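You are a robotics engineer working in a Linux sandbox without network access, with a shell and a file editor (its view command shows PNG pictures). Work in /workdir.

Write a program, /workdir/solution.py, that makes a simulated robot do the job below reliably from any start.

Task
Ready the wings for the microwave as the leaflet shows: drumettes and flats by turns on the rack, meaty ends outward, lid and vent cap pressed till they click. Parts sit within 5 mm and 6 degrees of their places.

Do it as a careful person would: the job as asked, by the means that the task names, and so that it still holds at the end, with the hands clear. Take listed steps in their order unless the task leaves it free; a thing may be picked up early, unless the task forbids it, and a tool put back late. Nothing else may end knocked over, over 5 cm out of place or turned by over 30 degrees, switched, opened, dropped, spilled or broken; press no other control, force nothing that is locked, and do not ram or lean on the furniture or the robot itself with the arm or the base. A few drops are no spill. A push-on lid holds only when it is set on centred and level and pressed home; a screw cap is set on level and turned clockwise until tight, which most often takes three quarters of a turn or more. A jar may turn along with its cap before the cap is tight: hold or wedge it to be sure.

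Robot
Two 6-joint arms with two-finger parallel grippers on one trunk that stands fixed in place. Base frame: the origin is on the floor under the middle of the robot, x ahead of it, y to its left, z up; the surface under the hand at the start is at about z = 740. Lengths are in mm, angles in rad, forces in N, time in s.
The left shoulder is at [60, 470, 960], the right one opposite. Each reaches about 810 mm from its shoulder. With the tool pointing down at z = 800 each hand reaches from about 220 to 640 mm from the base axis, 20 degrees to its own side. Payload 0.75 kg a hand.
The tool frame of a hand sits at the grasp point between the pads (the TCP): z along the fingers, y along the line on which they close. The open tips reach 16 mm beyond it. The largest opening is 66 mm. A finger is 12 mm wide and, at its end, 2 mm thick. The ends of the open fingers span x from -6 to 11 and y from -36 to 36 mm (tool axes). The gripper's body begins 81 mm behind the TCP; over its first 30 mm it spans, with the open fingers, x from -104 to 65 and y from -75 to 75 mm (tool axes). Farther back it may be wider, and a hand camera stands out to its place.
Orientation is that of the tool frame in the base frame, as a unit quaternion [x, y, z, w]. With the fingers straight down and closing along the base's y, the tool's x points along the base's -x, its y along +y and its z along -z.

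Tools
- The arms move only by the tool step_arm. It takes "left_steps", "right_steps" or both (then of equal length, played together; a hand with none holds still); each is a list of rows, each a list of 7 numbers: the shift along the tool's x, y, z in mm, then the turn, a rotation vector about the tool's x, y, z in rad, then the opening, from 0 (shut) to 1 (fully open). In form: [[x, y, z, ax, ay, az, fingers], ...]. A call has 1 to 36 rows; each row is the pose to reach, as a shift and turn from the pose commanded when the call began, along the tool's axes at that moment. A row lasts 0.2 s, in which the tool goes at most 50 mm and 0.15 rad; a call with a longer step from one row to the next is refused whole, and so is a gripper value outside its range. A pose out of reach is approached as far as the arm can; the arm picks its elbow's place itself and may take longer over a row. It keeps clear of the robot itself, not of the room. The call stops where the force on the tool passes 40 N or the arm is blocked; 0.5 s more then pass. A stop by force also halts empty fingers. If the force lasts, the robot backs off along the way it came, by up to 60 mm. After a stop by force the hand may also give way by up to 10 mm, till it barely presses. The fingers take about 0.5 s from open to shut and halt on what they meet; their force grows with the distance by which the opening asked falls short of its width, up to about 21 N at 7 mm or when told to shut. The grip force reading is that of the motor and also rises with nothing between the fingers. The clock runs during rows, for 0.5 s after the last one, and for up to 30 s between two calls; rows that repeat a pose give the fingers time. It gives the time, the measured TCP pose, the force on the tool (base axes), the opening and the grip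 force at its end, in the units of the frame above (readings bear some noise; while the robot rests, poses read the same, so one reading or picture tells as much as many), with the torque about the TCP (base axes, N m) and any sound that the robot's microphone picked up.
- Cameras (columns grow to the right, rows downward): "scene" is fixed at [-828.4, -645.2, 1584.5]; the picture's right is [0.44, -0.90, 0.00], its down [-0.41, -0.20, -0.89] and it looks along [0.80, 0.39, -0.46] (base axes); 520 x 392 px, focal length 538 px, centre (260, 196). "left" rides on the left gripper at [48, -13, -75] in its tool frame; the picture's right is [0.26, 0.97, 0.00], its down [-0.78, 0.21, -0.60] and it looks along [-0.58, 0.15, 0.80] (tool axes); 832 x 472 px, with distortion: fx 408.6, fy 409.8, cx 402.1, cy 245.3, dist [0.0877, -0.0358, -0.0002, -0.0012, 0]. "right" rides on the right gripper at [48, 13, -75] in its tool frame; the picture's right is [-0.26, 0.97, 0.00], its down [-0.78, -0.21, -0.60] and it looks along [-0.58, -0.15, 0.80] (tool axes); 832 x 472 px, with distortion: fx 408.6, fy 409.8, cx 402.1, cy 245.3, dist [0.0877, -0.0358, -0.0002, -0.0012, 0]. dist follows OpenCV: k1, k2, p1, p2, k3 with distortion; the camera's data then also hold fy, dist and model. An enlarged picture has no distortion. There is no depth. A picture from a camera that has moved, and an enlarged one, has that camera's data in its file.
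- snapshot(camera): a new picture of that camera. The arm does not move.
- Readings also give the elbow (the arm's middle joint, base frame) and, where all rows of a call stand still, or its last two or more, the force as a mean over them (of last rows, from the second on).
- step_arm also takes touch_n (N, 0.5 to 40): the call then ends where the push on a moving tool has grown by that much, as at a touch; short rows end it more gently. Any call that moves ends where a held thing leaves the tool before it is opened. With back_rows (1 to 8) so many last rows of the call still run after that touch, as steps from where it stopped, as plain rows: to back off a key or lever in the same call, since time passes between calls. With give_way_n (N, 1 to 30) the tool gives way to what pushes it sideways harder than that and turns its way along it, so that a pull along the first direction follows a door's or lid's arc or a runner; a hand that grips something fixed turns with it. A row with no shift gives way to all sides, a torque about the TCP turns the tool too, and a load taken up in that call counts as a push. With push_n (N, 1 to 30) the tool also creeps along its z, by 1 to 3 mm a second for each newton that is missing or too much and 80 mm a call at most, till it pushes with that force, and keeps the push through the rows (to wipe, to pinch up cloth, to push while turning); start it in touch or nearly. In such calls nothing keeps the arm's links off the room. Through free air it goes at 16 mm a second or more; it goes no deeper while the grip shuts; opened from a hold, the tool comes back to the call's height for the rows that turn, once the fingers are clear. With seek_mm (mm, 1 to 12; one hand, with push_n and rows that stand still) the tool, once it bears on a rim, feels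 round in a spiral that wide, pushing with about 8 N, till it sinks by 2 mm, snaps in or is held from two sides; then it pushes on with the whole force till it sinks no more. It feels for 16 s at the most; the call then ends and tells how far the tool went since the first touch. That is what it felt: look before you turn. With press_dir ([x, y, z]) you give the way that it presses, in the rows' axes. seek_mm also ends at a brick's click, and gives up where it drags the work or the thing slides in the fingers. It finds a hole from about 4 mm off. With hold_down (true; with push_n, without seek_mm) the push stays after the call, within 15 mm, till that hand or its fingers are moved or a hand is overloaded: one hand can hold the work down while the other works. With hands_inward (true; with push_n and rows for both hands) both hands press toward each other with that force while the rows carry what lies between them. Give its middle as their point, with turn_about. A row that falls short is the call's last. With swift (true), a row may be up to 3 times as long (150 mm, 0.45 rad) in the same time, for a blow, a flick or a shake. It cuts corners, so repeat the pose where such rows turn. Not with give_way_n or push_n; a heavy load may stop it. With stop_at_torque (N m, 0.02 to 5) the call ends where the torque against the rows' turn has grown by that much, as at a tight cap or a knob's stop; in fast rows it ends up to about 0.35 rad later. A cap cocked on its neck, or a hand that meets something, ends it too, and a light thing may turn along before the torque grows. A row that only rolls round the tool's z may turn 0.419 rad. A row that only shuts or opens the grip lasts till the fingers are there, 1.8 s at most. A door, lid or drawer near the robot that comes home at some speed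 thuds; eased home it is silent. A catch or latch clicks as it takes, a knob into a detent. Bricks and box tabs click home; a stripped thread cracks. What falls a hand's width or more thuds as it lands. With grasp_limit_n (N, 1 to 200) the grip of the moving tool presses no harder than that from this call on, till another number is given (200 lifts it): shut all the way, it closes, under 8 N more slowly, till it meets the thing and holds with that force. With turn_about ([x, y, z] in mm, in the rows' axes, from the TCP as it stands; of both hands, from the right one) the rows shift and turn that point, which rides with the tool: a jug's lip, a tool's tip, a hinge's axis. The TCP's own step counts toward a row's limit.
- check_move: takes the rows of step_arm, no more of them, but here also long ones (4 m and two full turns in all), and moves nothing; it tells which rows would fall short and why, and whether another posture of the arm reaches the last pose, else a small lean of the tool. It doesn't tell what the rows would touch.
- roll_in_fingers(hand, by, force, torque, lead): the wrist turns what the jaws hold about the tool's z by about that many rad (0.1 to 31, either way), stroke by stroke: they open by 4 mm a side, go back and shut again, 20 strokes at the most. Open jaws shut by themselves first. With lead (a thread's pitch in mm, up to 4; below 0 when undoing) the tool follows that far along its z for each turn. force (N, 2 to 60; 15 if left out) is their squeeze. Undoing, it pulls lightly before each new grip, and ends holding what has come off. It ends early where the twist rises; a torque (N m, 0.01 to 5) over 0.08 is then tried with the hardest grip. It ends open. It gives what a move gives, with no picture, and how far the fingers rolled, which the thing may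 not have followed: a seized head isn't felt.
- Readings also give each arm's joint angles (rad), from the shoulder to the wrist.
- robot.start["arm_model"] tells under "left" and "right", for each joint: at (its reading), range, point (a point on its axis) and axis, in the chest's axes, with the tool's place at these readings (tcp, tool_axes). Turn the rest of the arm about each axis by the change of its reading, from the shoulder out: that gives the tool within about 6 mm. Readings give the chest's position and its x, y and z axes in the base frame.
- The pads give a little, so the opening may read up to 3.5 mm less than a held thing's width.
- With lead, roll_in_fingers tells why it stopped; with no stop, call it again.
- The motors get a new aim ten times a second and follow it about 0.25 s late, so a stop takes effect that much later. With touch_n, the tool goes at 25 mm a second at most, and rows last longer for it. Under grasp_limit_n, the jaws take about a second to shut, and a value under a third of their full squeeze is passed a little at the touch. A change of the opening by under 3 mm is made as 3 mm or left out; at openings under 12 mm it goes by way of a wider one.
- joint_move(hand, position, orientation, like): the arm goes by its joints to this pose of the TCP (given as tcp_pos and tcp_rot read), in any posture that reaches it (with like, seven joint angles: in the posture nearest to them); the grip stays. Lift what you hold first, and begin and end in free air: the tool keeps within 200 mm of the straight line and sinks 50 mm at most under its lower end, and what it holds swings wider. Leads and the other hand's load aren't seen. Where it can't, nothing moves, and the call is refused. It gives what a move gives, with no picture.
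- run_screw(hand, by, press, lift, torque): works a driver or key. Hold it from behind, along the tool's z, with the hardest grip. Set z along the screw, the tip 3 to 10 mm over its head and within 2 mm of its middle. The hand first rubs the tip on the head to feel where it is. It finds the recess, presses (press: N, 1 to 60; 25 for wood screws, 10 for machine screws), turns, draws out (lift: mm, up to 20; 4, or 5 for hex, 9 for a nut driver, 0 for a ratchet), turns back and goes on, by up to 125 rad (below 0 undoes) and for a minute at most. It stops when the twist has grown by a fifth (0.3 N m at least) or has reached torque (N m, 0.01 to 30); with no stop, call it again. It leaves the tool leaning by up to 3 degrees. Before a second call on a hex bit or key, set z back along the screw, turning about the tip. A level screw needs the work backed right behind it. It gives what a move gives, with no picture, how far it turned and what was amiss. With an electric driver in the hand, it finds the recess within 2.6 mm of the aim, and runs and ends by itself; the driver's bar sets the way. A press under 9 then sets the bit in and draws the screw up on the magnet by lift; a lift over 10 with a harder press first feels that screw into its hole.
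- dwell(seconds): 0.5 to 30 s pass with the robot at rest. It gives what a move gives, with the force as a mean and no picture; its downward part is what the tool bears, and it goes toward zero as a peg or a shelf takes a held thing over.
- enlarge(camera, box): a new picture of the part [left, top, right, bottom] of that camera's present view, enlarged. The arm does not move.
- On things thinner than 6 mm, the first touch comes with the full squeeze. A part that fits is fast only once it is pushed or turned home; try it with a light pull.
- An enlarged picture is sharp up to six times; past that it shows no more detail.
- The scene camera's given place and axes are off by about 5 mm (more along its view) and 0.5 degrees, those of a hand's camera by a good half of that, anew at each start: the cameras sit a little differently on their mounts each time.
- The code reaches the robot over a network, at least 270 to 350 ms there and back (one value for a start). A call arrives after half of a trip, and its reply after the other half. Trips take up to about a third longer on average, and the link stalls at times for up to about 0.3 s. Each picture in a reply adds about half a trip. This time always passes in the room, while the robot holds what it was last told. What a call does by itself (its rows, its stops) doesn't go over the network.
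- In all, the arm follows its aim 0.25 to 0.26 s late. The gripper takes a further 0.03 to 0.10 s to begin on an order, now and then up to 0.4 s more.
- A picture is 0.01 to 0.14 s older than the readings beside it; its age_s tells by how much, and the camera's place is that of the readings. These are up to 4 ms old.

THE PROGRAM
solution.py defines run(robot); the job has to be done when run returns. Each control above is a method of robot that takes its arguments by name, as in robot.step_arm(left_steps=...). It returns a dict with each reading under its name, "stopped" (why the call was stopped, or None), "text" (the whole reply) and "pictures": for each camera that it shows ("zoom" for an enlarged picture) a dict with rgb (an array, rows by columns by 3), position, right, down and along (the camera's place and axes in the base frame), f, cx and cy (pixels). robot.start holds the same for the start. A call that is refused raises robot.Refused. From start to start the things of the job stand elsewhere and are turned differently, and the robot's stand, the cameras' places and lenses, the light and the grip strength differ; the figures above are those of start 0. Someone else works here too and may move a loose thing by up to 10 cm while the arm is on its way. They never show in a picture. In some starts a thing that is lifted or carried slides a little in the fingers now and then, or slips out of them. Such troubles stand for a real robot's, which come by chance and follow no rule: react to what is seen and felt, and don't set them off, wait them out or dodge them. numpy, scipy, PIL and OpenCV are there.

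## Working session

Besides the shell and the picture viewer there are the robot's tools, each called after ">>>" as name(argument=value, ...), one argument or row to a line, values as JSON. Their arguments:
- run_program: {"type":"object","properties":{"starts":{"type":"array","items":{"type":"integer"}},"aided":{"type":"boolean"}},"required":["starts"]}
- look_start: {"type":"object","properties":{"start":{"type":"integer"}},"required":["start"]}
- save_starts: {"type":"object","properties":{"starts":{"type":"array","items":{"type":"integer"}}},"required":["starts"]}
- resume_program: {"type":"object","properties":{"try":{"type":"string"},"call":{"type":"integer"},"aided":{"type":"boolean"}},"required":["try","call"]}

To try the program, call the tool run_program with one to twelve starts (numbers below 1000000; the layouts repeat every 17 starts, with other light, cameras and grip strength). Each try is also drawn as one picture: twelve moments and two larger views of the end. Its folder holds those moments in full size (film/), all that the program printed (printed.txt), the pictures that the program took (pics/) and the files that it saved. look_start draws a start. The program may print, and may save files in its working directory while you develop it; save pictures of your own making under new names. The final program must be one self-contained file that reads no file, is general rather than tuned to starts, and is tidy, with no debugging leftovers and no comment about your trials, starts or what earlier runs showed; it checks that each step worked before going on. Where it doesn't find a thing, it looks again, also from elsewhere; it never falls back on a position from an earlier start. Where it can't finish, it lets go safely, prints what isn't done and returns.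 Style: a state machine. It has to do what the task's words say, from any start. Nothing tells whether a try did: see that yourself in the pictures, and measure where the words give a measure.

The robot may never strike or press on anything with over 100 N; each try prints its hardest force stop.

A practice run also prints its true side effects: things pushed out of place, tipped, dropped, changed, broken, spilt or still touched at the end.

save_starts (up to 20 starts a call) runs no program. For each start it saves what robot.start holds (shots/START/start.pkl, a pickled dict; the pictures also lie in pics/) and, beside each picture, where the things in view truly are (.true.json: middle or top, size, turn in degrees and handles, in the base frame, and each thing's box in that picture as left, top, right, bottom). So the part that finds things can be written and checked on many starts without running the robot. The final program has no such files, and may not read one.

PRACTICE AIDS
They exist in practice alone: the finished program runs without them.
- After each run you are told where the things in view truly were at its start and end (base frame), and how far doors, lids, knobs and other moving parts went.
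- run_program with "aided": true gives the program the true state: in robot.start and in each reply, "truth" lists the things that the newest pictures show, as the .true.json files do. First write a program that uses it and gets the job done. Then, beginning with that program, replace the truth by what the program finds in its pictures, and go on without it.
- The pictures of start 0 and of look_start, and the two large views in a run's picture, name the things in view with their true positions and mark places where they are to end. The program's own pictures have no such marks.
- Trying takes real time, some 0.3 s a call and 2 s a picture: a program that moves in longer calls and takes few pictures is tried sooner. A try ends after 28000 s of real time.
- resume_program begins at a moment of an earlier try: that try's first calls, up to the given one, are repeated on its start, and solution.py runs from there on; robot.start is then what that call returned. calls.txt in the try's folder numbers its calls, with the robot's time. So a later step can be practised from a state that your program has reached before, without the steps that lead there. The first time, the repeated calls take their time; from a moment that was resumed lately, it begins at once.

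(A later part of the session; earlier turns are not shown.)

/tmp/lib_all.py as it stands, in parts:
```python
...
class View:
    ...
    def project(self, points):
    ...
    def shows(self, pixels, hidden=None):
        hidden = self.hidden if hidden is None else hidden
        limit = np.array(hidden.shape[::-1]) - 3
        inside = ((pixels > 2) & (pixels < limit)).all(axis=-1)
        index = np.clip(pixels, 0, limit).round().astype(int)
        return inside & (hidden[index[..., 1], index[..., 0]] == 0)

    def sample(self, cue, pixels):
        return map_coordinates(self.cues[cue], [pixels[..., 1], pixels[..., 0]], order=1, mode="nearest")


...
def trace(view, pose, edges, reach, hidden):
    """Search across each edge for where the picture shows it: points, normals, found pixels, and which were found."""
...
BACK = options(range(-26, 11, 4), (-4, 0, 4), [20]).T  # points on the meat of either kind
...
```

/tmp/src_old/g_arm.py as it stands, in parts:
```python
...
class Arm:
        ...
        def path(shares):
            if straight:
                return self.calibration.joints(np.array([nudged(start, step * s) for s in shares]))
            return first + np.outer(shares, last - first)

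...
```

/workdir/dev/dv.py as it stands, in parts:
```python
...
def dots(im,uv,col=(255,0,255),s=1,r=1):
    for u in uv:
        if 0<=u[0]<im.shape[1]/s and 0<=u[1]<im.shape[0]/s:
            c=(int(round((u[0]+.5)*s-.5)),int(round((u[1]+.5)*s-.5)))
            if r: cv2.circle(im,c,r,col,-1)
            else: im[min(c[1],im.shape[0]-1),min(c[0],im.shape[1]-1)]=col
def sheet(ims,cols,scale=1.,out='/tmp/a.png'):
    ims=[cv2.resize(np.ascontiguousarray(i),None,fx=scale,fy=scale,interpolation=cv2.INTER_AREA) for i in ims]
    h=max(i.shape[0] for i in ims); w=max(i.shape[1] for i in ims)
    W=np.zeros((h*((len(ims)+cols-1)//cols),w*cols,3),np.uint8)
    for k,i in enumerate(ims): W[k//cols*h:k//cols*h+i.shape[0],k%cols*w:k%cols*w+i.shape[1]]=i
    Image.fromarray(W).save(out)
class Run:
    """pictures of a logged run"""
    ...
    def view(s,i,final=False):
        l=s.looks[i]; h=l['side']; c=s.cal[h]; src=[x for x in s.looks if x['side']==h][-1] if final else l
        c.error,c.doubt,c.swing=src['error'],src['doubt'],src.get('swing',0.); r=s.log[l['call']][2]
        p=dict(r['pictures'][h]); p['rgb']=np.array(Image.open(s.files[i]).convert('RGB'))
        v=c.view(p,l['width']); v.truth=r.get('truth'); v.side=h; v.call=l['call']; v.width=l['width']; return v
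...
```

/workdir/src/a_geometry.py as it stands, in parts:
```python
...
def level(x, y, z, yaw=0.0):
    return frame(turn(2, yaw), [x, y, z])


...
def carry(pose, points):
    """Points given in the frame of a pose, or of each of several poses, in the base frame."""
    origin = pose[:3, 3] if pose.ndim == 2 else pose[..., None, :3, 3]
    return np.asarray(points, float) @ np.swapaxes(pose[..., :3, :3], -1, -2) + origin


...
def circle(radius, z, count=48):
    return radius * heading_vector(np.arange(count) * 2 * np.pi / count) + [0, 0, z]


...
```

>>> run_program(
  starts=[35,36,37,38],
  aided=true,
)

```text
start 35: the program ran to its end; ended at 2211 s after 992 calls; force stops 0; side effects: none; picture: runs/033_start35/film.png
truly, at the start (base frame, mm): round baking dish middle [499.0, -101.0, 755.0], turned 89.0 degrees; crisping rack middle [647.0, 197.0, 752.0], turned -84.0 degrees; barbecue drumette middle [329.0, 309.0, 762.0], turned 0.0 degrees; honey wing flat middle [417.0, 240.0, 760.0], turned -7.0 degrees; barbecue drumette middle [315.0, 118.0, 762.0], turned 174.0 degrees; honey wing flat middle [413.0, 176.0, 760.0], turned -2.0 degrees; barbecue drumette middle [323.0, 246.0, 762.0], turned 179.0 degrees; honey wing flat middle [421.0, 304.0, 760.0], turned -9.0 degrees; barbecue drumette middle [320.0, 182.0, 762.0], turned 1.0 degrees; honey wing flat middle [410.0, 112.0, 760.0], turned 172.0 degrees; sauce pot middle [397.0, -297.0, 764.0], turned -137.0 degrees; splash cover middle [551.0, -533.0, 787.0], turned -106.0 degrees; sauce pot lid middle [317.0, -384.0, 751.0], turned 16.0 degrees; vent cap middle [309.0, -544.0, 748.0], turned 123.0 degrees; wing pan middle [369.0, 211.0, 747.0], turned -94.0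 degrees
truly, at the end (base frame, mm): round baking dish middle [400.0, -116.0, 755.0], turned 89.0 degrees; crisping rack middle [404.0, -115.0, 757.0], turned -83.0 degrees; barbecue drumette middle [476.0, -107.0, 767.0], turned -171.0 degrees; honey wing flat middle [459.0, -160.0, 765.0], turned 143.0 degrees; barbecue drumette middle [395.0, -43.0, 767.0], turned -80.0 degrees; honey wing flat middle [447.0, -57.0, 765.0], turned -126.0 degrees; barbecue drumette middle [333.0, -123.0, 767.0], turned 10.0 degrees; honey wing flat middle [348.0, -69.0, 765.0], turned -37.0 degrees; barbecue drumette middle [411.0, -184.0, 767.0], turned 98.0 degrees; honey wing flat middle [361.0, -170.0, 765.0], turned 53.0 degrees; sauce pot middle [404.0, -114.0, 773.0], turned -137.0 degrees; splash cover middle [401.0, -118.0, 809.0], turned -102.0 degrees; sauce pot lid middle [404.0, -114.0, 802.0], turned 17.0 degrees; vent cap middle [401.0, -118.0, 854.0], turned -35.0 degrees; wing pan middle [369.0, 211.0, 747.0], turned -94.0 degrees
drumettes on the rack: the right arm stopped: stopped in row 11 (right hand): the held thing left the tool; the commanded pose is now the measured one
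drag [ 38.65 -70.05] 7.966609104173614
flats on the rack: the flat is no longer where it was
The wings are ready for the microwave.
calls 993 looks 207 clock 2049.8 2211.1

start 36: the program ran to its end; ended at 2143 s after 968 calls; force stops 0; side effects: none; picture: runs/033_start36/film.png
truly, at the start (base frame, mm): round baking dish middle [399.0, -95.0, 755.0], turned -180.0 degrees; crisping rack middle [627.0, 172.0, 752.0], turned -83.0 degrees; barbecue drumette middle [313.0, 295.0, 762.0], turned -2.0 degrees; honey wing flat middle [399.0, 222.0, 760.0], turned -9.0 degrees; barbecue drumette middle [292.0, 105.0, 762.0], turned 172.0 degrees; honey wing flat middle [393.0, 158.0, 760.0], turned -4.0 degrees; barbecue drumette middle [306.0, 232.0, 762.0], turned 177.0 degrees; honey wing flat middle [406.0, 286.0, 760.0], turned -11.0 degrees; barbecue drumette middle [300.0, 168.0, 762.0], turned -1.0 degrees; honey wing flat middle [387.0, 94.0, 760.0], turned 170.0 degrees; sauce pot middle [394.0, -284.0, 764.0], turned -22.0 degrees; splash cover middle [615.0, -439.0, 787.0], turned 3.0 degrees; sauce pot lid middle [418.0, -414.0, 751.0], turned 91.0 degrees; vent cap middle [364.0, -536.0, 748.0], turned -4.0 degrees; wing pan middle [350.0, 195.0, 747.0], turned -96.0 degrees
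truly, at the end (base frame, mm): round baking dish middle [492.0, -98.0, 755.0], turned -177.0 degrees; crisping rack middle [495.0, -99.0, 757.0], turned -115.0 degrees; barbecue drumette middle [526.0, -33.0, 767.0], turned -115.0 degrees; honey wing flat middle [429.0, -124.0, 765.0], turned 21.0 degrees; barbecue drumette middle [429.0, -71.0, 767.0], turned -20.0 degrees; honey wing flat middle [519.0, -166.0, 765.0], turned 110.0 degrees; barbecue drumette middle [468.0, -164.0, 767.0], turned 68.0 degrees; honey wing flat middle [471.0, -31.0, 765.0], turned -68.0 degrees; barbecue drumette middle [559.0, -129.0, 767.0], turned 156.0 degrees; honey wing flat middle [561.0, -74.0, 765.0], turned -159.0 degrees; sauce pot middle [495.0, -99.0, 773.0], turned -21.0 degrees; splash cover middle [489.0, -99.0, 809.0], turned 3.0 degrees; sauce pot lid middle [495.0, -99.0, 802.0], turned 90.0 degrees; vent cap middle [489.0, -99.0, 854.0], turned -4.0 degrees; wing pan middle [350.0, 195.0, 747.0], turned -96.0 degrees
drumettes on the rack: the fingers missed the drumette
drag [ 99.33 -11.57] 23.805825897284166
drumettes on the rack: something is in the way of the fingers
The wings are ready for the microwave.
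calls 969 looks 206 clock 1980.7 2142.9

start 37: the program ran to its end; ended at 1653 s after 767 calls; force stops 0; side effects: none; picture: runs/033_start37/film.png
truly, at the start (base frame, mm): round baking dish middle [411.0, -75.0, 755.0], turned -83.0 degrees; crisping rack middle [614.0, 288.0, 752.0], turned -106.0 degrees; barbecue drumette middle [302.0, 386.0, 762.0], turned 4.0 degrees; honey wing flat middle [395.0, 322.0, 760.0], turned -3.0 degrees; barbecue drumette middle [300.0, 194.0, 762.0], turned 178.0 degrees; honey wing flat middle [394.0, 258.0, 760.0], turned 2.0 degrees; barbecue drumette middle [301.0, 322.0, 762.0], turned -177.0 degrees; honey wing flat middle [395.0, 386.0, 760.0], turned -5.0 degrees; barbecue drumette middle [302.0, 258.0, 762.0], turned 5.0 degrees; honey wing flat middle [395.0, 193.0, 760.0], turned 176.0 degrees; sauce pot middle [316.0, -270.0, 764.0], turned 87.0 degrees; splash cover middle [512.0, -486.0, 787.0], turned 11.0 degrees; sauce pot lid middle [418.0, -282.0, 751.0], turned 101.0 degrees; vent cap middle [285.0, -447.0, 748.0], turned 38.0 degrees; wing pan middle [348.0, 290.0, 747.0], turned -90.0 degrees
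truly, at the end (base frame, mm): round baking dish middle [445.0, -3.0, 755.0], turned -83.0 degrees; crisping rack middle [445.0, -2.0, 757.0], turned -105.0 degrees; barbecue drumette middle [514.0, -20.0, 767.0], turned 166.0 degrees; honey wing flat middle [508.0, 34.0, 765.0], turned -149.0 degrees; barbecue drumette middle [376.0, 17.0, 767.0], turned -15.0 degrees; honey wing flat middle [409.0, 61.0, 765.0], turned -59.0 degrees; barbecue drumette middle [465.0, 67.0, 767.0], turned -104.0 degrees; honey wing flat middle [478.0, -66.0, 765.0], turned 118.0 degrees; barbecue drumette middle [428.0, -71.0, 767.0], turned 76.0 degrees; honey wing flat middle [384.0, -36.0, 765.0], turned 31.0 degrees; sauce pot middle [444.0, -2.0, 773.0], turned 87.0 degrees; splash cover middle [512.0, -486.0, 787.0], turned 11.0 degrees; sauce pot lid middle [444.0, -2.0, 802.0], turned 102.0 degrees; vent cap middle [285.0, -447.0, 748.0], turned 38.0 degrees; wing pan middle [348.0, 290.0, 747.0], turned -90.0 degrees
drag [99.21 12.56] 18.50043915337052
cover on the dish: the cover is no longer where it was
cover on the dish: the cover is no longer where it was
cover on the dish: the cover is no longer where it was
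cover on the dish: the cover is no longer where it was
cover on the dish: the cover is no longer where it was
cover on the dish: the cover is no longer where it was
cover on the dish: the cover is no longer where it was
cover on the dish: the cover is no longer where it was
cover on the dish: the cover is no longer where it was
cover on the dish: the cover is no longer where it was
Not done: cover on the dish, vent cap clicked on
calls 768 looks 166 clock 1525.3 1652.6

start 38: the program ran to its end; ended at 1434 s after 656 calls; force stops 0; side effects: none; picture: runs/033_start38/film.png
truly, at the start (base frame, mm): round baking dish middle [468.0, -33.0, 755.0], turned -86.0 degrees; crisping rack middle [660.0, 337.0, 752.0], turned 174.0 degrees; barbecue drumette middle [354.0, 357.0, 762.0], turned 1.0 degrees; honey wing flat middle [444.0, 289.0, 760.0], turned -6.0 degrees; barbecue drumette middle [344.0, 166.0, 762.0], turned 175.0 degrees; honey wing flat middle [441.0, 225.0, 760.0], turned -1.0 degrees; barbecue drumette middle [350.0, 293.0, 762.0], turned -180.0 degrees; honey wing flat middle [447.0, 353.0, 760.0], turned -8.0 degrees; barbecue drumette middle [348.0, 229.0, 762.0], turned 2.0 degrees; honey wing flat middle [439.0, 161.0, 760.0], turned 173.0 degrees; sauce pot middle [314.0, -216.0, 764.0], turned 14.0 degrees; splash cover middle [531.0, -391.0, 787.0], turned -3.0 degrees; sauce pot lid middle [322.0, -349.0, 751.0], turned 33.0 degrees; vent cap middle [341.0, -454.0, 748.0], turned -87.0 degrees; wing pan middle [396.0, 259.0, 747.0], turned -93.0 degrees
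truly, at the end (base frame, mm): round baking dish middle [408.0, -3.0, 755.0], turned -81.0 degrees; crisping rack middle [409.0, -2.0, 757.0], turned 173.0 degrees; barbecue drumette middle [480.0, -10.0, 767.0], turned 174.0 degrees; honey wing flat middle [463.0, 44.0, 765.0], turned -140.0 degrees; barbecue drumette middle [400.0, -71.0, 767.0], turned 86.0 degrees; honey wing flat middle [364.0, 54.0, 765.0], turned -50.0 degrees; barbecue drumette middle [419.0, 70.0, 767.0], turned -94.0 degrees; honey wing flat middle [353.0, -46.0, 765.0], turned 39.0 degrees; barbecue drumette middle [337.0, 6.0, 767.0], turned -6.0 degrees; honey wing flat middle [452.0, -57.0, 765.0], turned 130.0 degrees; sauce pot middle [409.0, -2.0, 773.0], turned 14.0 degrees; splash cover middle [408.0, -5.0, 809.0], turned -4.0 degrees; sauce pot lid middle [409.0, -2.0, 802.0], turned 33.0 degrees; vent cap middle [408.0, -5.0, 854.0], turned 83.0 degrees; wing pan middle [396.0, 259.0, 747.0], turned -93.0 degrees
drag [57.94 15.6 ] 8.919785951291363
The wings are ready for the microwave.
calls 657 looks 142 clock 1301.7 1434.3
```

```bash
cd /workdir; python3 dev/chk.py 033; grep -n "cover" runs/033_start37/trace.txt | cut -c1-190 | head -40
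```

```text
033_start35 rack 4.1/z757 pot 1.0/z773 lid 0.0/z802 cover 2.2/z809 cap 0.0/z854 | bhbhbhbh 01234567 off 2.2 1.6 1.7 2.2 1.6 2.3 0.8 1.2 yaw 1 1 2 2 3 1 3 1 z 765,767
033_start36 rack 3.2/z757 pot 0.0/z773 lid 0.0/z802 cover 3.2/z809 cap 0.0/z854 | bhbhbhbh 01234567 off 3.1 0.4 0.3 1.0 1.9 1.3 2.6 1.0 yaw 3 0 1 1 0 2 5 1 z 765,767
033_start37 rack 1.0/z757 pot 1.0/z773 lid 0.0/z802 cover 487.6/z787 cap 230.3/z748 | bhbhbhbh 01234567 off 1.4 3.5 0.6 1.6 1.7 1.6 0.8 1.6 yaw 1 -2 1 1 1 1 0 1 z 765,767
033_start38 rack 1.4/z757 pot 0.0/z773 lid 0.0/z802 cover 2.0/z809 cap 0.0/z854 | bhbhbhbh 01234567 off 1.7 0.3 1.5 1.2 0.8 3.0 2.0 1.3 yaw 1 1 3 2 1 2 3 2 z 765,767
28:85 L22   sight right cover [ 514.1 -485.   740. ] err [2.1 1.  0. ] yaw -11.0 tilt 0.0/0 0.81/151
398:674 L142 STATE cover on the dish cpu 83
399:679 L143   sight right cover [ 515. -485.  740.] err [3. 1. 0.] yaw -11.0 tilt 0.0/0 0.80/229
400:683 L144   sight right cover None 
401:683 L144 SETBACK the cover is no longer where it was
402:683 L144 STATE cover on the dish cpu 83
403:687 L145   sight right cover [ 515.2 -484.9  740. ] err [3.2 1.1 0. ] yaw -11.0 tilt 0.0/0 0.81/229
404:691 L146   sight right cover None 
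405:691 L146 SETBACK the cover is no longer where it was
406:691 L146 STATE cover on the dish cpu 84
407:695 L147   sight right cover [ 515.  -484.9  740. ] err [3.  1.1 0. ] yaw -11.0 tilt 0.0/0 0.82/232
408:699 L148   sight right cover None 
409:699 L148 SETBACK the cover is no longer where it was
410:699 L148 STATE cover on the dish cpu 84
411:703 L149   sight right cover [ 515. -485.  740.] err [3. 1. 0.] yaw -11.0 tilt 0.0/0 0.81/231
412:707 L150   sight right cover None 
413:707 L150 SETBACK the cover is no longer where it was
414:707 L150 STATE cover on the dish cpu 84
415:711 L151   sight right cover [ 514.9 -485.1  740. ] err [2.9 0.9 0. ] yaw -11.0 tilt 0.0/0 0.78/223
416:715 L152   sight right cover None 
417:715 L152 SETBACK the cover is no longer where it was
418:715 L152 STATE cover on the dish cpu 85
419:719 L153   sight right cover None 
420:722 L154   sight right cover None 
421:725 L155   sight right cover [ 514.5 -484.5  740. ] err [2.5 1.5 0. ] yaw -11.0 tilt 0.0/0 0.84/154
422:728 L156   sight right cover [ 514.9 -484.8  740. ] err [2.9 1.2 0. ] yaw -11.0 tilt 0.0/0 0.83/234
423:732 L157   sight right cover None 
424:732 L157 SETBACK the cover is no longer where it was
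425:732 L157 STATE cover on the dish cpu 86
426:736 L158   sight right cover [ 515.1 -484.8  740. ] err [3.1 1.2 0. ] yaw -11.0 tilt 0.0/0 0.81/229
427:740 L159   sight right cover None 
428:740 L159 SETBACK the cover is no longer where it was
429:740 L159 STATE cover on the dish cpu 86
430:744 L160   sight right cover [ 515.  -485.1  740. ] err [3.  0.9 0. ] yaw -11.0 tilt 0.0/0 0.81/231
431:748 L161   sight right cover None 
432:748 L161 SETBACK the cover is no longer where it was
433:748 L161 STATE cover on the dish cpu 87
434:752 L162   sight right cover [ 514.9 -484.8  740. ] err [2.9 1.2 0. ] yaw -11.0 tilt 0.0/0 0.81/225
435:756 L163   sight right cover None 
436:756 L163 SETBACK the cover is no longer where it was
```

```bash
cd /workdir; for s in 35 36; do echo == $s; grep -E "INJECTED|SETBACK|CRAMPED|ready False|ROLLED|BERTHS|MOVED|!!|dragged" runs/033_start$s/trace.txt | cut -c1-150; done
```

```text
== 35
111 L29 dragged right [-140.   45.]
322 L80   !! heard: snap
401 L97 MOVED drumette corrections 0
421 L101   !! stopped in row 11 (right hand): the held thing left the tool; the commanded pose is now the measured one
421 L101 SETBACK the right arm stopped: stopped in row 11 (right hand): the held thing left the tool; the commanded pose is now the measured one
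466 L110 MOVED drumette corrections 0
503 L117 MOVED drumette corrections 0
537 L124 MOVED drumette corrections 0
553 L128 INJECTED DRAG [ 38.65 -70.05] 7.966609104173614
566 L129 dragged right [ 38.65 -70.05]
605 L137 MOVED drumette corrections 0
650 L145 MOVED flat corrections 0
694 L152 MOVED flat corrections 0
740 L160 MOVED flat corrections 0
785 L167 MOVED flat corrections 0
823 L174 MOVED flat corrections 0
862 L181 MOVED flat corrections 0
875 L184 SETBACK the flat is no longer where it was
916 L191 MOVED flat corrections 0
983 L205   !! heard: snap
== 36
215 L56   !! heard: snap
287 L73 MOVED drumette corrections 0
305 L75 SETBACK the fingers missed the drumette
337 L83 MOVED drumette corrections 1
350 L87 INJECTED DRAG [ 99.33 -11.57] 23.805825897284166
362 L88 dragged right [ 99.33 -11.57]
409 L97 MOVED drumette corrections 1
446 L104 MOVED drumette corrections 1
471 L108 SETBACK something is in the way of the fingers
508 L115 MOVED drumette corrections 1
544 L121 MOVED drumette corrections 1
580 L129 MOVED drumette corrections 2
620 L137 MOVED drumette corrections 2
657 L145 MOVED flat corrections 2
694 L152 MOVED flat corrections 2
730 L159 MOVED flat corrections 2
769 L166 MOVED flat corrections 2
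801 L173 MOVED flat corrections 2
843 L180 MOVED flat corrections 2
887 L188 MOVED flat corrections 2
959 L204   !! heard: snap
```

```bash
cd /workdir; sed -n 115,175p src/d_parts.py; cat dev/dv.py; cat src/b_camera.py
```

```text
def plan_view(view, cue, grid, z):
    """A cue as seen from straight above at height z; zero where the picture does not show it."""
    pixels = view.project(grid + [0, 0, z])
    return view.sample(cue, pixels) * view.shows(pixels)


def spot(view, stencil, centre, span, foot):
    """The best few poses within span of the centre at which the picture's colours match a stencil."""
    outer = max(ring[3] for ring in stencil)
    step = 4.0 if outer > 80 else 2.5
    grid = plan_grid(centre, span + outer, step)
    radii = norm(plan_grid((0, 0), step * (outer // step), step), axis=-1)
    score = 0
    for colour, weight, low, high, z in stencil:
        kernel = ((radii >= low) & (radii <= high)).astype(np.float32)
        score += weight * cv2.filter2D(plan_view(view, colour, grid, foot + z), -1, kernel / kernel.sum(),
                                       borderType=cv2.BORDER_CONSTANT)
    score /= sum(abs(ring[1]) for ring in stencil)
    score[norm(grid[..., :2] - centre[:2], axis=-1) > span] = -1
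    for _ in range(3):
        best = np.unravel_index(np.argmax(score), score.shape)
        if score[best] < 0.25:
            return
        yield level(*grid[best][:2], foot)
        score[norm(grid - grid[best], axis=-1) < 0.6 * outer] = -1


def see_through(view, pose):
    """Whether the table shows within a large round thing, as it does through the cover but not through the dish."""
    pixels = view.project(carry(pose, np.vstack([circle(radius, 10) for radius in (45, 65, 85, 105)])))
    shown = view.shows(pixels)
    return (view.sample("mint", pixels)[shown] > 0).sum() > 0.3 * shown.sum()


def set_down(view, part, pose, foot):
    """The level pose at a known height that lies on the same line of sight as a fitted one."""
    ray = view.eye - pose[:3, 3] - [0, 0, part.height / 2]
    return level(*pose[:3, 3] + ray * (foot - pose[2, 3]) / ray[2], yaw_of(pose))


def fit_part(view, part, guess, spread, hidden=None):
    """Fit a part from a guess that is some millimetres off."""
    pixels_per_mm = view.focal[0] / norm(guess[:3, 3] - view.eye)
    grain = max(1.0, part.roughness * pixels_per_mm / 1.2)
    wide = np.clip(2.0 * max(spread[:3]) * pixels_per_mm, 5, 22)
    pose = fit_edges(view, part.outline or part.edges, guess, guess, spread, (wide, wide / 2, 3 * grain),
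                     hidden, grain).pose
    starts = [(pose, guess)]
    if part.pattern:
        turns = [level(0, 0, 0, yaw) for yaw in np.arange(-22.5, 22.5, 0.75) * DEG]
        scores = np.array([part.pattern(view, pose @ trial, hidden) for trial in turns])
        best = turns[np.argmax(sum(np.roll(scores, k) * (5 - abs(k)) for k in range(-4, 5)))]
        starts += [(pose @ best, guess @ best), (guess, guess)]
    return max((fit_edges(view, part.edges, *start, spread, grain * np.array([2.5, 2, 2]), hidden, grain)
                for start in starts), key=lambda fit: fit.share)
import pickle,glob,json,sys,os
src=''.join(open(f).read() for f in sorted(glob.glob('/workdir/src/[a-z]_*.py')))
open('/tmp/lib_all.py','w').write(src)
exec(compile(src,'/tmp/lib_all.py','exec'))
from PIL import Image
np.set_printoptions(precision=2, suppress=True, linewidth=170)
def tcp(r,h): return frame(Rotation.from_quat(r[h+'_tcp_rot']).as_matrix(),r[h+'_tcp_pos'])
def oldlog(run):
    L=pickle.load(open('/workdir/runs/'+run+'/log.pkl','rb')); out=[]; last=None
    for n,k,r in L:
        if 'left_tcp_pos' in r: last=r
        for c,p in r['pictures'].items():
            out.append(dict(pic=p,kind=c,cam=k['camera'] if c=='zoom' else c,read=last,truth=r.get('truth')))
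    return L[0][2],out
def dots(im,uv,col=(255,0,255),s=1,r=1):
    for u in uv:
        if 0<=u[0]<im.shape[1]/s and 0<=u[1]<im.shape[0]/s:
            c=(int(round((u[0]+.5)*s-.5)),int(round((u[1]+.5)*s-.5)))
            if r: cv2.circle(im,c,r,col,-1)
            else: im[min(c[1],im.shape[0]-1),min(c[0],im.shape[1]-1)]=col
def sheet(ims,cols,scale=1.,out='/tmp/a.png'):
    ims=[cv2.resize(np.ascontiguousarray(i),None,fx=scale,fy=scale,interpolation=cv2.INTER_AREA) for i in ims]
    h=max(i.shape[0] for i in ims); w=max(i.shape[1] for i in ims)
    W=np.zeros((h*((len(ims)+cols-1)//cols),w*cols,3),np.uint8)
    for k,i in enumerate(ims): W[k//cols*h:k//cols*h+i.shape[0],k%cols*w:k%cols*w+i.shape[1]]=i
    Image.fromarray(W).save(out)
class Run:
    """pictures of a logged run"""
    def __init__(s,run):
        s.dir=glob.glob('/workdir/runs/'+run+'*')[0] if not os.path.isdir('/workdir/runs/'+run) else '/workdir/runs/'+run
        s.log,s.looks=pickle.load(open(s.dir+'/log.pkl','rb')); s.start=s.log[0][2]
        s.files=[f for f in sorted(glob.glob(s.dir+'/pics/*.png'),key=lambda f:int(os.path.basename(f).split('_')[0])) if not os.path.basename(f).startswith('000')]
        s.files=s.files[len(s.files)-len(s.looks):]; s.cal={}
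        for h in ('left','right'):
            s.cal[h]=Calibration(Linkage(s.start,h),inv(tcp(s.start,h))@camera_pose(s.start['pictures'][h]))
    def __len__(s): return len(s.looks)
    def view(s,i,final=False):
        l=s.looks[i]; h=l['side']; c=s.cal[h]; src=[x for x in s.looks if x['side']==h][-1] if final else l
        c.error,c.doubt,c.swing=src['error'],src['doubt'],src.get('swing',0.); r=s.log[l['call']][2]
        p=dict(r['pictures'][h]); p['rgb']=np.array(Image.open(s.files[i]).convert('RGB'))
        v=c.view(p,l['width']); v.truth=r.get('truth'); v.side=h; v.call=l['call']; v.width=l['width']; return v
def overlay(v,part,pose,hidden,reach=3,gamma=0.6):
    im=(255*(v.rgb/255.)**gamma).astype(np.uint8)
    im[hidden>0]=im[hidden>0]//2+np.array([0,0,50],np.uint8)
    local,normal,found,good=trace(v,pose,part.edges(carry(inv(pose),v.eye)),reach,hidden)
    px=v.project(carry(pose,local)); miss=((found-px)*normal).sum(1)
    ok=good&(abs(miss)<1.2*max(1,part.roughness*v.focal[0]/norm(pose[:3,3]-v.eye)/1.2))
    dots(im,px[ok],(0,255,0),r=1); dots(im,px[good&~ok],(255,255,0),r=1); dots(im,px[~good],(255,0,0),r=1)
    return im


# ---------------------------------------------------------------- pictures

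def camera_pose(picture):
    u, _, vt = np.linalg.svd(np.array([picture["right"], picture["down"], picture["along"]], float).T)
    return frame(u @ vt, picture["position"])


def colour_classes(grey, red, warm, green):
    """Maps from -1 to 1 that tell how well each pixel has a named colour."""
    def within(cue, low, high, soft=2):
        return np.clip(np.minimum(cue - low, high - cue) / soft, -1, 1)

    mint = np.minimum(within(green, 6, 22), within(red, -32, -7))
    light = np.median(grey[mint > 0]) if (mint > 0).mean() > 0.03 else 128
    neutral = np.minimum(within(green, -9, 6), within(red, -7, 16))
    meat = within(warm, 27, 200, 4)
    return {"mint": mint,
            "barbecue": np.minimum(meat, within(red, 0.71 * warm, 0.93 * warm)),
            "honey": np.minimum(meat, within(red, 0.42 * warm, 0.71 * warm)),
            "black": np.minimum(neutral, within(grey, 0, 0.85 * light, 5)),
            "white": np.minimum(neutral, within(grey, 0.85 * light, 999, 5)),
            "lime": np.minimum(within(green, 24, 200, 4), within(red, -200, -20, 4)),
            "scarlet": np.minimum(within(red, 45, 200, 6), within(warm - red, -15, 7, 3)),
            "sauce": np.minimum(within(red, 35, 200, 6), within(warm - red, 5, 40, 3))}


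class View:
    """A hand camera's picture, with the camera's pose and a mask of what is hidden."""

    def __init__(self, picture, pose):
        self.pose, self.eye = pose, pose[:3, 3]
        self.focal = np.array([picture["f"], picture.get("fy", picture["f"])])
        self.centre = np.array([picture["cx"], picture["cy"]]) - 0.5
        self.distortion = np.array(picture.get("dist", np.zeros(5)), float)
        self.rgb = picture["rgb"]
        self.hidden = np.zeros(self.rgb.shape[:2], np.uint8)
        r, g, b = np.moveaxis(cv2.GaussianBlur(self.rgb.astype(np.float32), (0, 0), 0.8) + 12, -1, 0)
        total = r + g + b
        self.cues = {"grey": np.sqrt(total) * 6, "red": 200 * (r - g) / total, "warm": 200 * (r - b) / total,
                     "green": 200 * (g - (r + b) / 2) / total}
        self.cues.update(colour_classes(**self.cues), light=total / 6, redness=r - g, warmth=r - b,
                         greenness=g - (r + b) / 2)

    def project(self, points):
        x, y, z = np.moveaxis((np.asarray(points, float) - self.eye) @ self.pose[:3, :3], -1, 0)
        x, y = x / np.maximum(z, 1.0), y / np.maximum(z, 1.0)
        k1, k2, p1, p2, k3 = self.distortion
        r2 = np.minimum(x * x + y * y, 2.2)
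        k = 1 + r2 * (k1 + r2 * (k2 + r2 * k3))
        near = r2 < 2.2
        return np.stack([x * k + near * (2 * p1 * x * y + p2 * (r2 + 2 * x * x)),
                         y * k + near * (p1 * (r2 + 2 * y * y) + 2 * p2 * x * y)], -1) * self.focal + self.centre

    def outline(self, points, margin=0):
        """Mask of the convex body that these points span."""
        mask = np.zeros_like(self.hidden)
        ahead = (points - self.eye) @ self.pose[:3, 2] > 5
        if ahead.sum() > 2:
            hull = cv2.convexHull(np.clip(self.project(points[ahead]), -8000, 8000).round().astype(np.int32))
            cv2.fillConvexPoly(mask, hull, 1)
            if margin:
                cv2.polylines(mask, [hull], True, 1, 2 * margin)
        return mask

    def hide(self, points, margin=3):
        self.hidden |= self.outline(points, margin)

    def patches(self, colours, margin):
        """Mask of what has one of these colours."""
        mask = (np.max([self.cues[colour] for colour in colours], axis=0) > 0).astype(np.uint8)
        return cv2.dilate(cv2.morphologyEx(mask, cv2.MORPH_OPEN, np.ones((3, 3))), np.ones((2 * margin + 1,) * 2))

    def shows(self, pixels, hidden=None):
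        hidden = self.hidden if hidden is None else hidden
        limit = np.array(hidden.shape[::-1]) - 3
        inside = ((pixels > 2) & (pixels < limit)).all(axis=-1)
        index = np.clip(pixels, 0, limit).round().astype(int)
        return inside & (hidden[index[..., 1], index[..., 0]] == 0)

    def sample(self, cue, pixels):
        return map_coordinates(self.cues[cue], [pixels[..., 1], pixels[..., 0]], order=1, mode="nearest")
```

```bash
cd /workdir; cat > /tmp/v.py <<'E'
exec(open('/workdir/dev/dv.py').read())
R=Run('033_start37'); ims=[]
for i in (143,144,153,154):
    v=R.view(i); pose=level(515,-485,740)
    pixels=v.project(carry(pose,np.vstack([circle(r,10) for r in (45,65,85,105)]))); sh=v.shows(pixels)
    print(i,sh.sum(),(v.sample('mint',pixels)[sh]>0).sum(),[np.percentile(v.sample(c,pixels)[sh],[10,50,90]) for c in ('green','red','grey')])
    im=v.rgb.copy(); dots(im,pixels[sh&(v.sample('mint',pixels)>0)],(0,255,0)); dots(im,pixels[sh&(v.sample('mint',pixels)<=0)],(255,0,0)); ims.append(im)
sheet(ims,2,0.7)
E
python3 /tmp/v.py
```

```text
143 192 72 [array([7.63, 8.58, 9.23]), array([-7.47, -6.71, -5.25]), array([110.52, 118.02, 122.2 ])]
144 103 10 [array([0.63, 7.84, 8.77]), array([-6.96, -5.6 ,  3.44]), array([110.88, 120.11, 136.13])]
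153 192 54 [array([7.64, 8.45, 9.12]), array([-7.43, -6.56, -5.32]), array([111.07, 118.48, 122.59])]
154 190 42 [array([7.47, 8.51, 9.12]), array([-7.34, -6.56, -4.98]), array([107.24, 115.25, 119.28])]
```

View /tmp/a.png

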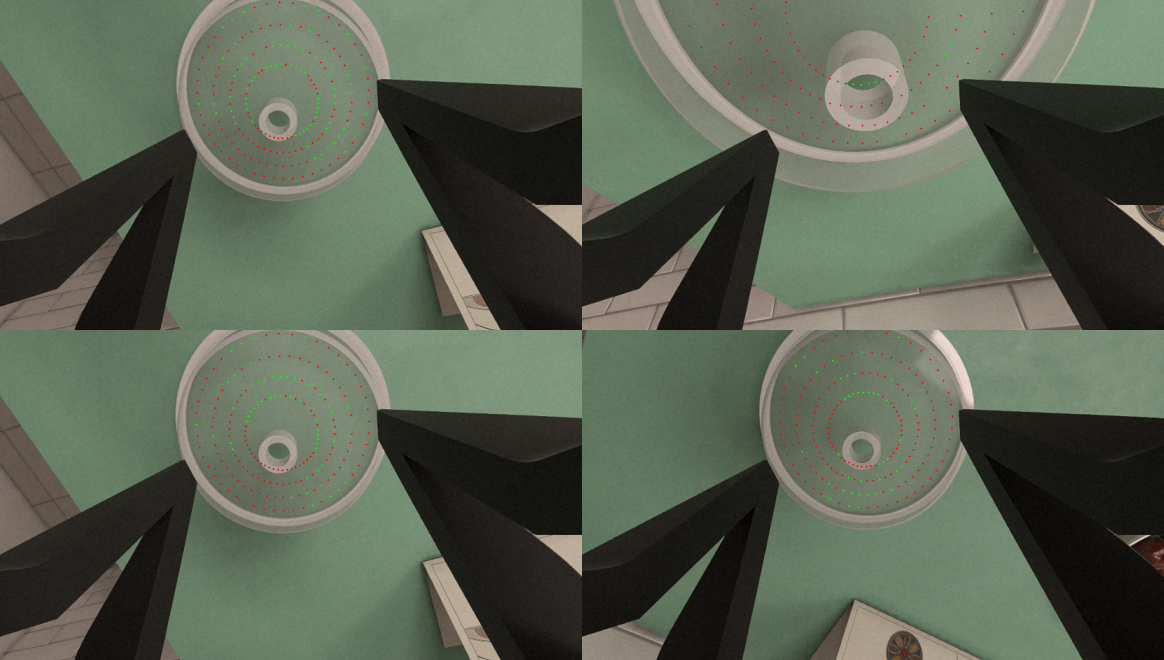

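```bash
cd /workdir; ls shots | tr '\n' ' '; cat > dev/cast.py <<'E'
exec(open('/workdir/dev/dv.py').read())
rows=[]
def stat(name,rgb):
    r,g,b=np.moveaxis(cv2.GaussianBlur(rgb.astype(np.float32),(0,0),2)+12,-1,0); t=r+g+b
    red,green,warm=200*(r-g)/t,200*(g-(r+b)/2)/t,200*(r-b)/t
    m=(green>6)&(green<30)&(red<-4)&(t>150)
    rows.append((name,m.mean(),np.median(red[m]),np.median(green[m]),np.median(warm[m]),np.median(t[m])/3))
for d in sorted(glob.glob('/workdir/shots/*')):
    s=pickle.load(open(d+'/start.pkl','rb'))
    for h in ('left','right'): stat(os.path.basename(d)+h[0],s['pictures'][h]['rgb'])
seen=set()
for d in sorted(glob.glob('/workdir/runs/0[23]*')):
    n=d.split('start')[1]
    if n in seen or os.path.isdir('/workdir/shots/'+n): continue
    for h in ('left','right'):
        f=sorted(glob.glob(d+'/pics/*_%s.png'%h))
        if f: stat('r'+n+h[0],np.array(Image.open(f[0]).convert('RGB'))); seen.add(n)
A=np.array([r[1:] for r in rows]); print(len(A)); print(np.percentile(A,[0,5,25,50,75,95,100],axis=0))
for r in sorted(rows,key=lambda r:r[2])[-6:]+sorted(rows,key=lambda r:r[2])[:4]: print(r[0],np.array(r[1:]))
E
python3 dev/cast.py; cat src/f_calibration.py src/c_shapes.py
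```

```text
0 1 10 11 12 13 14 15 16 2 3 4 5 6 7 8 9 72
[[  0.34 -18.81  10.46 -11.18 120.76]
 [  0.36 -17.68  11.11  -9.41 126.92]
 [  0.4  -16.01  11.71  -6.84 143.43]
 [  0.43 -15.17  12.55  -5.   151.88]
 [  0.45 -14.21  13.14  -3.49 166.34]
 [  0.49 -12.39  14.23  -1.04 183.17]
 [  0.51 -10.59  14.99   1.07 205.32]]
3r [  0.38 -12.6   13.02   0.92 141.17]
r33l [  0.37 -12.48  11.87  -1.18 154.08]
r41l [  0.44 -12.29  11.01  -2.57 172.97]
r37r [  0.36 -12.16  12.65   1.07 134.55]
16l [  0.39 -11.94  11.08  -1.69 157.7 ]
11r [  0.45 -10.59  10.76   0.39 193.39]
4r [  0.48 -18.81  14.12  -9.31 144.29]
r21r [  0.43 -18.2   13.83  -8.65 134.09]
8r [  0.43 -18.2   12.55 -11.18 132.36]
15r [  0.43 -18.04  14.77  -6.44 122.83]


# ---------------------------------------------------------------- calibration

FINGER = np.array([[-3, 0, 16], [8, 0, 16], [8, 3, 16], [-3, 3, 16], [-30, 0, -56], [-5, 0, -56],
                   [26, 19, -41], [-20, 19, -41], [21, 23, -56]])
KNUCKLE = np.array([[17 + 16 * np.cos(a), y, -57 + 16 * np.sin(a)]
                    for a in np.arange(8) * np.pi / 4 for y in (12, 40)])
PALM = options((-104, -50, 10, 65), (-75, -25, 25, 75), [-81]).T
PAD = np.array([2.0, 0, 7])
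TIPS = np.array([2.5, 0, 16])


def finger_bodies(opening):
    """Corners of the convex pieces of the two fingers, in the tool's frame."""
    return [(body + [0, opening / 2, 0]) * [1, side, 1] for body in (FINGER, KNUCKLE) for side in (1, -1)]


def fingertips(opening):
    """Points all over the tapered ends of the two fingers, in the tool's frame."""
    up, across, out, side = options(np.linspace(0, 1, 9), (-1, 0, 1), (0, 1), (-1, 1))
    return np.column_stack([TIPS[0] + across * (5.5 + 18.5 * up), side * (opening / 2 + out * (3 + 16 * up)),
                            TIPS[2] - 57 * up])


class Calibration:
    """Learns how an arm's readings differ from the truth, from pictures of parts that stand level and still.

    The errors: six joint offsets, the camera's seat (shift, turn) and the shoulder's seat (height, two tilts).
    """
    SPREAD = np.r_[np.array([1, 2, 2, 4, 2, 4]) * DEG, [3] * 3, [0.35 * DEG] * 3, 3, [0.6 * DEG] * 2]
    NOISE = np.array([0.4, 0.4, 0.4, 0.1 * DEG, 0.1 * DEG])

    def __init__(self, linkage, mount):
        self.linkage, self.mount = linkage, mount
        self.reset()

    def reset(self):
        self.error = np.zeros(len(self.SPREAD))
        self.doubt = np.diag(self.SPREAD ** 2)
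        self.swing = 0.0  # about the waist; it shows only against the other arm
        self.sightings = []

    def base(self, error):
        seat = level(*self.linkage.shoulder)
        return nudged(seat, np.array([0, 0, *error[12:15], self.swing])) @ inv(seat)

    def tool(self, joints):
        """The tool's true pose at these joint readings."""
        return self.base(self.error) @ self.linkage.forward(joints + self.error[:6])

    def joints(self, tool):
        """The joint readings at which the tool truly has this pose."""
        return self.linkage.inverse(inv(self.base(self.error)) @ tool) - self.error[:6]

    def camera(self, joints, error):
        return self.base(error) @ self.linkage.forward(joints + error[:6]) @ nudged(self.mount, error[6:12])

    def view(self, picture, opening):
        joints = self.linkage.inverse(camera_pose(picture) @ inv(self.mount))
        view = View(picture, self.camera(joints, self.error))
        view.joints, view.tool = joints, self.tool(joints)
        margin = int(6 + 7 * np.sqrt(np.diag(self.doubt)[6:9].max()))
        for body in finger_bodies(opening):
            view.hide(carry(view.tool, body), margin)
        return view

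    def learn(self, view, fit, stay, foot):
        """Add a sighting and solve anew. Sightings with the same stay show one part at one place."""
        weight = np.linalg.cholesky(inv(fit.covariance[:5, :5] + np.diag(self.NOISE ** 2))).T
        self.sightings.append((view.joints, inv(view.pose) @ fit.pose, weight, foot, stay))
        joints, seen, weights, feet = (np.array(column) for column in list(zip(*self.sightings))[:4])
        stays = sorted({s[4] for s in self.sightings})
        member = np.array([[s[4] == stay for stay in stays] for s in self.sightings], float)
        n = len(self.error)

        def misses(x):
            poses = self.camera(joints, x[:n]) @ seen
            miss = np.column_stack([poses[:, :2, 3] - member @ x[n:].reshape(-1, 2), poses[:, 2, 3] - feet,
                                    -poses[:, 1, 2], poses[:, 0, 2]])
            miss = np.einsum("nij,nj->ni", weights, miss)
            size = (miss ** 2).sum(axis=1, keepdims=True) / 12 + 1e-9
            return np.concatenate([(miss * np.sqrt(np.log1p(size) / size)).ravel(), x[:n] / self.SPREAD])

        places = member.T @ (self.camera(joints, self.error) @ seen)[:, :2, 3] / member.sum(axis=0)[:, None]
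        solved = least_squares(misses, np.concatenate([self.error, places.ravel()]), x_scale="jac", ftol=1e-5)
        self.error = solved.x[:n]
        self.doubt = inv(solved.jac.T @ solved.jac)[:n, :n]
        return self.camera(view.joints, self.error) @ seen[-1]


# ---------------------------------------------------------------- fitting edges to a picture

# An edge is a set of points with their tangents, the way across it, and how colour cues change that way
# (1: rises, -1: falls, 0: either).
Edge = namedtuple("Edge", "points along across cues")
Fit = namedtuple("Fit", "pose covariance share count")


# Stretches of a ring, by how much its outside faces the eye there.
WHOLE, NEAR, FAR = (-1, 1), (0.08, 1), (-1, 0)


def ring_edge(eye, radius, z, stretch=WHOLE, **cues):
    """A stretch of a level circle."""
    out = circle(1, 0, int(np.clip(400 * radius / norm(eye), 72, 300)))
    points = radius * out + [0, 0, z]
    facing = (out * (eye - points)).sum(axis=1) / norm(eye - points, axis=1)
    keep = (facing > stretch[0]) & (facing < stretch[1])
    return Edge(points[keep], np.cross([0, 0, 1], out[keep]), out[keep], cues)


def wall_edge(eye, radius, bottom, top, **cues):
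    """The two outlines of an upright cylinder."""
    spread = np.arccos(min(1.0, radius / max(1.0, norm(eye[:2]))))
    heights = np.linspace(bottom, top, 12)[1:-1] if spread > 0.5 else np.zeros(0)
    out = heading_vector(np.arctan2(eye[1], eye[0]) + np.repeat([-spread, spread], len(heights)))
    up = np.tile([0.0, 0, 1], (len(out), 1))
    return Edge(radius * out + up * np.tile(heights, 2)[:, None], up, out, cues)


def body_edge(eye, mesh):
    """The outline of a wing, given as a stack of cross-sections."""
    middle = mesh.mean(axis=(0, 1))
    distance = norm(middle - eye)
    ahead = (middle - eye) / distance
    plane = np.linalg.svd(ahead[None])[2][1:]
    depth = (mesh - eye) @ ahead
    flat = (mesh - eye) @ plane.T * (4 * distance / np.maximum(depth, 20))[..., None] + 300
    mask = np.zeros((600, 600), np.uint8)
    for pair in zip(flat, flat[1:]):
        cv2.fillConvexPoly(mask, cv2.convexHull(np.vstack(pair).round().astype(np.int32)), 1)
    line = cv2.findContours(mask, cv2.RETR_EXTERNAL, cv2.CHAIN_APPROX_NONE)[0][0][:, 0].astype(float)
    tangent = (np.roll(line, -7, axis=0) - np.roll(line, 7, axis=0))[::9]
    tangent /= norm(tangent, axis=1, keepdims=True) + 1e-9
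    nearest = np.argmin(norm(line[::9, None] - flat.reshape(-1, 2), axis=-1), axis=1)
    points = eye + (ahead + (line[::9] - 300) @ plane / (4 * distance)) * depth.ravel()[nearest, None]
    return Edge(points, tangent @ plane, (tangent[:, ::-1] * [-1, 1]) @ plane, {"warmth": -0.8})


def trace(view, pose, edges, reach, hidden):
    """Search across each edge for where the picture shows it: points, normals, found pixels, and which were found."""
    steps = np.arange(-reach - 1, reach + 1.01, 0.5)
    results = []
    for edge in edges:
        points = carry(pose, edge.points)
        pixels = view.project(points)
        keep = view.shows(pixels, hidden)
        points, pixels = points[keep], pixels[keep]
        along = view.project(points + 0.2 * edge.along[keep] @ pose[:3, :3].T) - pixels
        along /= norm(along, axis=1, keepdims=True) + 1e-9
        normal = along[:, ::-1] * [1, -1]
        across = view.project(points + 0.2 * edge.across[keep] @ pose[:3, :3].T) - pixels
        normal *= np.where((across * normal).sum(axis=1) < 0, -1, 1)[:, None]
        line = pixels[:, None] + steps[:, None] * normal[:, None]
        slope = 0
        for cue, sign in edge.cues.items():
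            profile = sum(view.sample(cue, line + k * along[:, None]) for k in (-1.5, 0, 1.5)) / 3
            change = profile[:, 2:] - profile[:, :-2]
            slope += sign * change if sign else abs(change)
        best = 1 + np.argmax(slope[:, 1:-1] / (1 + (steps[2:-2] / reach) ** 2), axis=1)
        before, peak, after = (slope[np.arange(len(best)), best + k] for k in (-1, 0, 1))
        between = np.clip(0.25 * (before - after) / np.minimum(before - 2 * peak + after, -1e-6), -0.5, 0.5)
        found = pixels + (steps[best + 1] + between)[:, None] * normal
        good = (peak > 1.2) & (peak >= 0.97 * np.maximum(before, after)) & view.shows(found, hidden)
        results.append((edge.points[keep], normal, found, good))
    return [np.concatenate(column) for column in zip(*results)]


def fit_edges(view, edges_from, pose, guess, spread, reaches, hidden, grain):
    """Refine a pose till the part's edges lie on the picture's. spread: how far it may lie from the guess."""
    prior = np.diag(1 / np.asarray(spread, float) ** 2)
    for reach in reaches:
        local, normal, found, good = trace(view, pose, edges_from(carry(inv(pose), view.eye)), reach, hidden)
        for _ in range(4):
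            points = carry(pose, local)
            pixels = view.project(points)
            miss = ((found - pixels) * normal).sum(axis=1)
            slope = np.stack([((view.project(points + 0.1 * e) - pixels) * normal).sum(axis=1) * 10
                              for e in np.eye(3)], axis=1)
            jacobian = np.hstack([slope, np.cross(points - pose[:3, 3], slope)])
            scale = max(0.6 * grain, reach / 4)
            weight = good / (scale ** 2 + miss ** 2) / (1 + good.sum() / 60)
            information = jacobian.T @ (weight[:, None] * jacobian)
            pose = nudged(pose, np.linalg.solve(information + prior,
                                                jacobian.T @ (weight * miss) - prior @ gap(guess, pose)))
    count = int((good & (abs(miss) < 1.2 * grain)).sum())
    return Fit(pose, inv(information + prior), count / max(1, len(good)), count)
```

```bash
cd /workdir; cat > dev/cast2.py <<'E'
exec(open('/workdir/dev/dv.py').read())
def cues(rgb,gain):
    r,g,b=np.moveaxis(cv2.GaussianBlur(rgb.astype(np.float32),(0,0),1.5)*gain+12,-1,0); t=r+g+b
    return np.stack([200*(r-g)/t,200*(g-(r+b)/2)/t,200*(r-b)/t],-1)
def gains(rgb):
    c=cues(rgb,1); m=(c[...,1]>6)&(c[...,1]<30)&(c[...,0]<-4)&(rgb.sum(-1)>120); med=np.median(rgb[m],axis=0)
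    k=(med[2]/med[0]/1.093)**.5; full=np.array([0.775,1,0.847])*med[1]/med
    return med,[np.ones(3),np.array([k,1,1/k]),full]
out={}; seen=set(); meds=[]
for d in sorted(glob.glob('/workdir/runs/0[23]*')):
    n=d.split('start')[1]
    if n in seen or not os.path.exists(d+'/trace.txt') or int(d.split('/')[-1][:3]) in (23,26,27,28,29,30): continue
    try: R=Run(d.split('/')[-1])
    except Exception: continue
    if len(R)<100: continue
    seen.add(n); G={}
    for h in ('left','right'):
        med,G[h]=gains(np.array(Image.open(d+'/pics/000_%s.png'%h).convert('RGB'))); meds.append(med/med[1])
    acc={}
    for i in list(range(9,30,2))+list(range(30,len(R),7)):
        try: v=R.view(i,True)
        except Exception: continue
        if v.width<60: continue
        T=v.truth or []; names=[t['name'] for t in T]; C=None
        for t in T:
            p=level(*t['centre'][:2],t['foot_top_z'][0],np.radians(t['yaw'])); nm=t['name']
            if i<30 and nm=='round baking dish': pts=circle(60,4)
            elif nm=='splash cover' and p[2,3]<742: pts=circle(65,10)
            elif nm in('barbecue drumette','honey wing flat') and i>30 and p[2,3]<750: pts=BACK[BACK[:,0]<-5]
            else: continue
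            px=v.project(carry(p,pts)); s=v.shows(px)
            if s.mean()<.7: continue
            if C is None: C=[cues(v.rgb,g) for g in G[v.side]]
            ij=px[s].round().astype(int); acc.setdefault((nm,v.side),[]).append([np.median(c[ij[:,1],ij[:,0]],axis=0) for c in C])
    for (nm,h),x in acc.items(): out.setdefault(nm,[]).append(np.median(x,axis=0))
print(np.median(meds,axis=0),np.std(meds,axis=0))
for nm,x in out.items():
    x=np.array(x); print(nm,len(x))
    for k,l in enumerate(('raw','temp','full')):
        print('  ',l,'red',np.percentile(x[:,k,0],[0,50,100]),'green',np.percentile(x[:,k,1],[0,50,100]),'warm',np.percentile(x[:,k,2],[0,50,100]), 'ratio',np.percentile(x[:,k,0]/x[:,k,2],[0,50,100]) if 'wing' in nm or 'drum' in nm else '')
E
time python3 dev/cast2.py
```

```text
[0.78 1.   0.86] [0.02 0.   0.02]
splash cover 33
   raw red [-12.94  -9.88  -5.77] green [ 6.15  8.54 11.24] warm [-6.95 -2.61  3.73] ratio 
   temp red [-12.73  -9.87  -7.14] green [ 6.14  8.52 11.23] warm [-3.02 -2.47 -1.45] ratio 
   full red [-11.42 -10.21  -6.57] green [5.85 9.07 9.91] warm [-3.   -2.45 -1.45] ratio 
round baking dish 35
   raw red [0.27 2.93 7.84] green [-1.67 -0.06  1.31] warm [ 1.24  5.68 13.86] ratio 
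   temp red [0.94 3.32 5.78] green [-1.72 -0.06  1.37] warm [3.02 6.65 8.54] ratio 
   full red [-0.29  2.91  4.7 ] green [-0.53  0.45  1.53] warm [3.01 6.62 8.52] ratio 
barbecue drumette 37
   raw red [ 9.01 31.88 39.82] green [-15.98 -12.1   -4.34] warm [ 9.46 38.3  47.87] ratio [0.77 0.83 1.  ]
   temp red [10.67 31.86 39.22] green [-15.81 -12.07  -4.47] warm [12.49 39.04 46.82] ratio [0.78 0.83 0.94]
   full red [10.41 31.5  37.45] green [-14.34 -11.83  -4.03] warm [12.48 38.76 46.23] ratio [0.77 0.81 0.87]
honey wing flat 46
   raw red [ 2.82 34.85 43.48] green [-9.67 -6.17 -0.36] warm [ 5.64 57.91 69.63] ratio [0.5  0.62 0.74]
   temp red [ 4.19 34.57 44.32] green [-9.83 -6.32 -0.4 ] warm [ 8.23 57.23 72.61] ratio [0.51 0.61 0.73]
   full red [ 4.4  34.01 42.55] green [-8.77 -5.77 -0.61] warm [ 8.24 57.   71.47] ratio [0.53 0.61 0.7 ]
real	1m20.708s
user	1m18.902s
sys	0m1.706s
```

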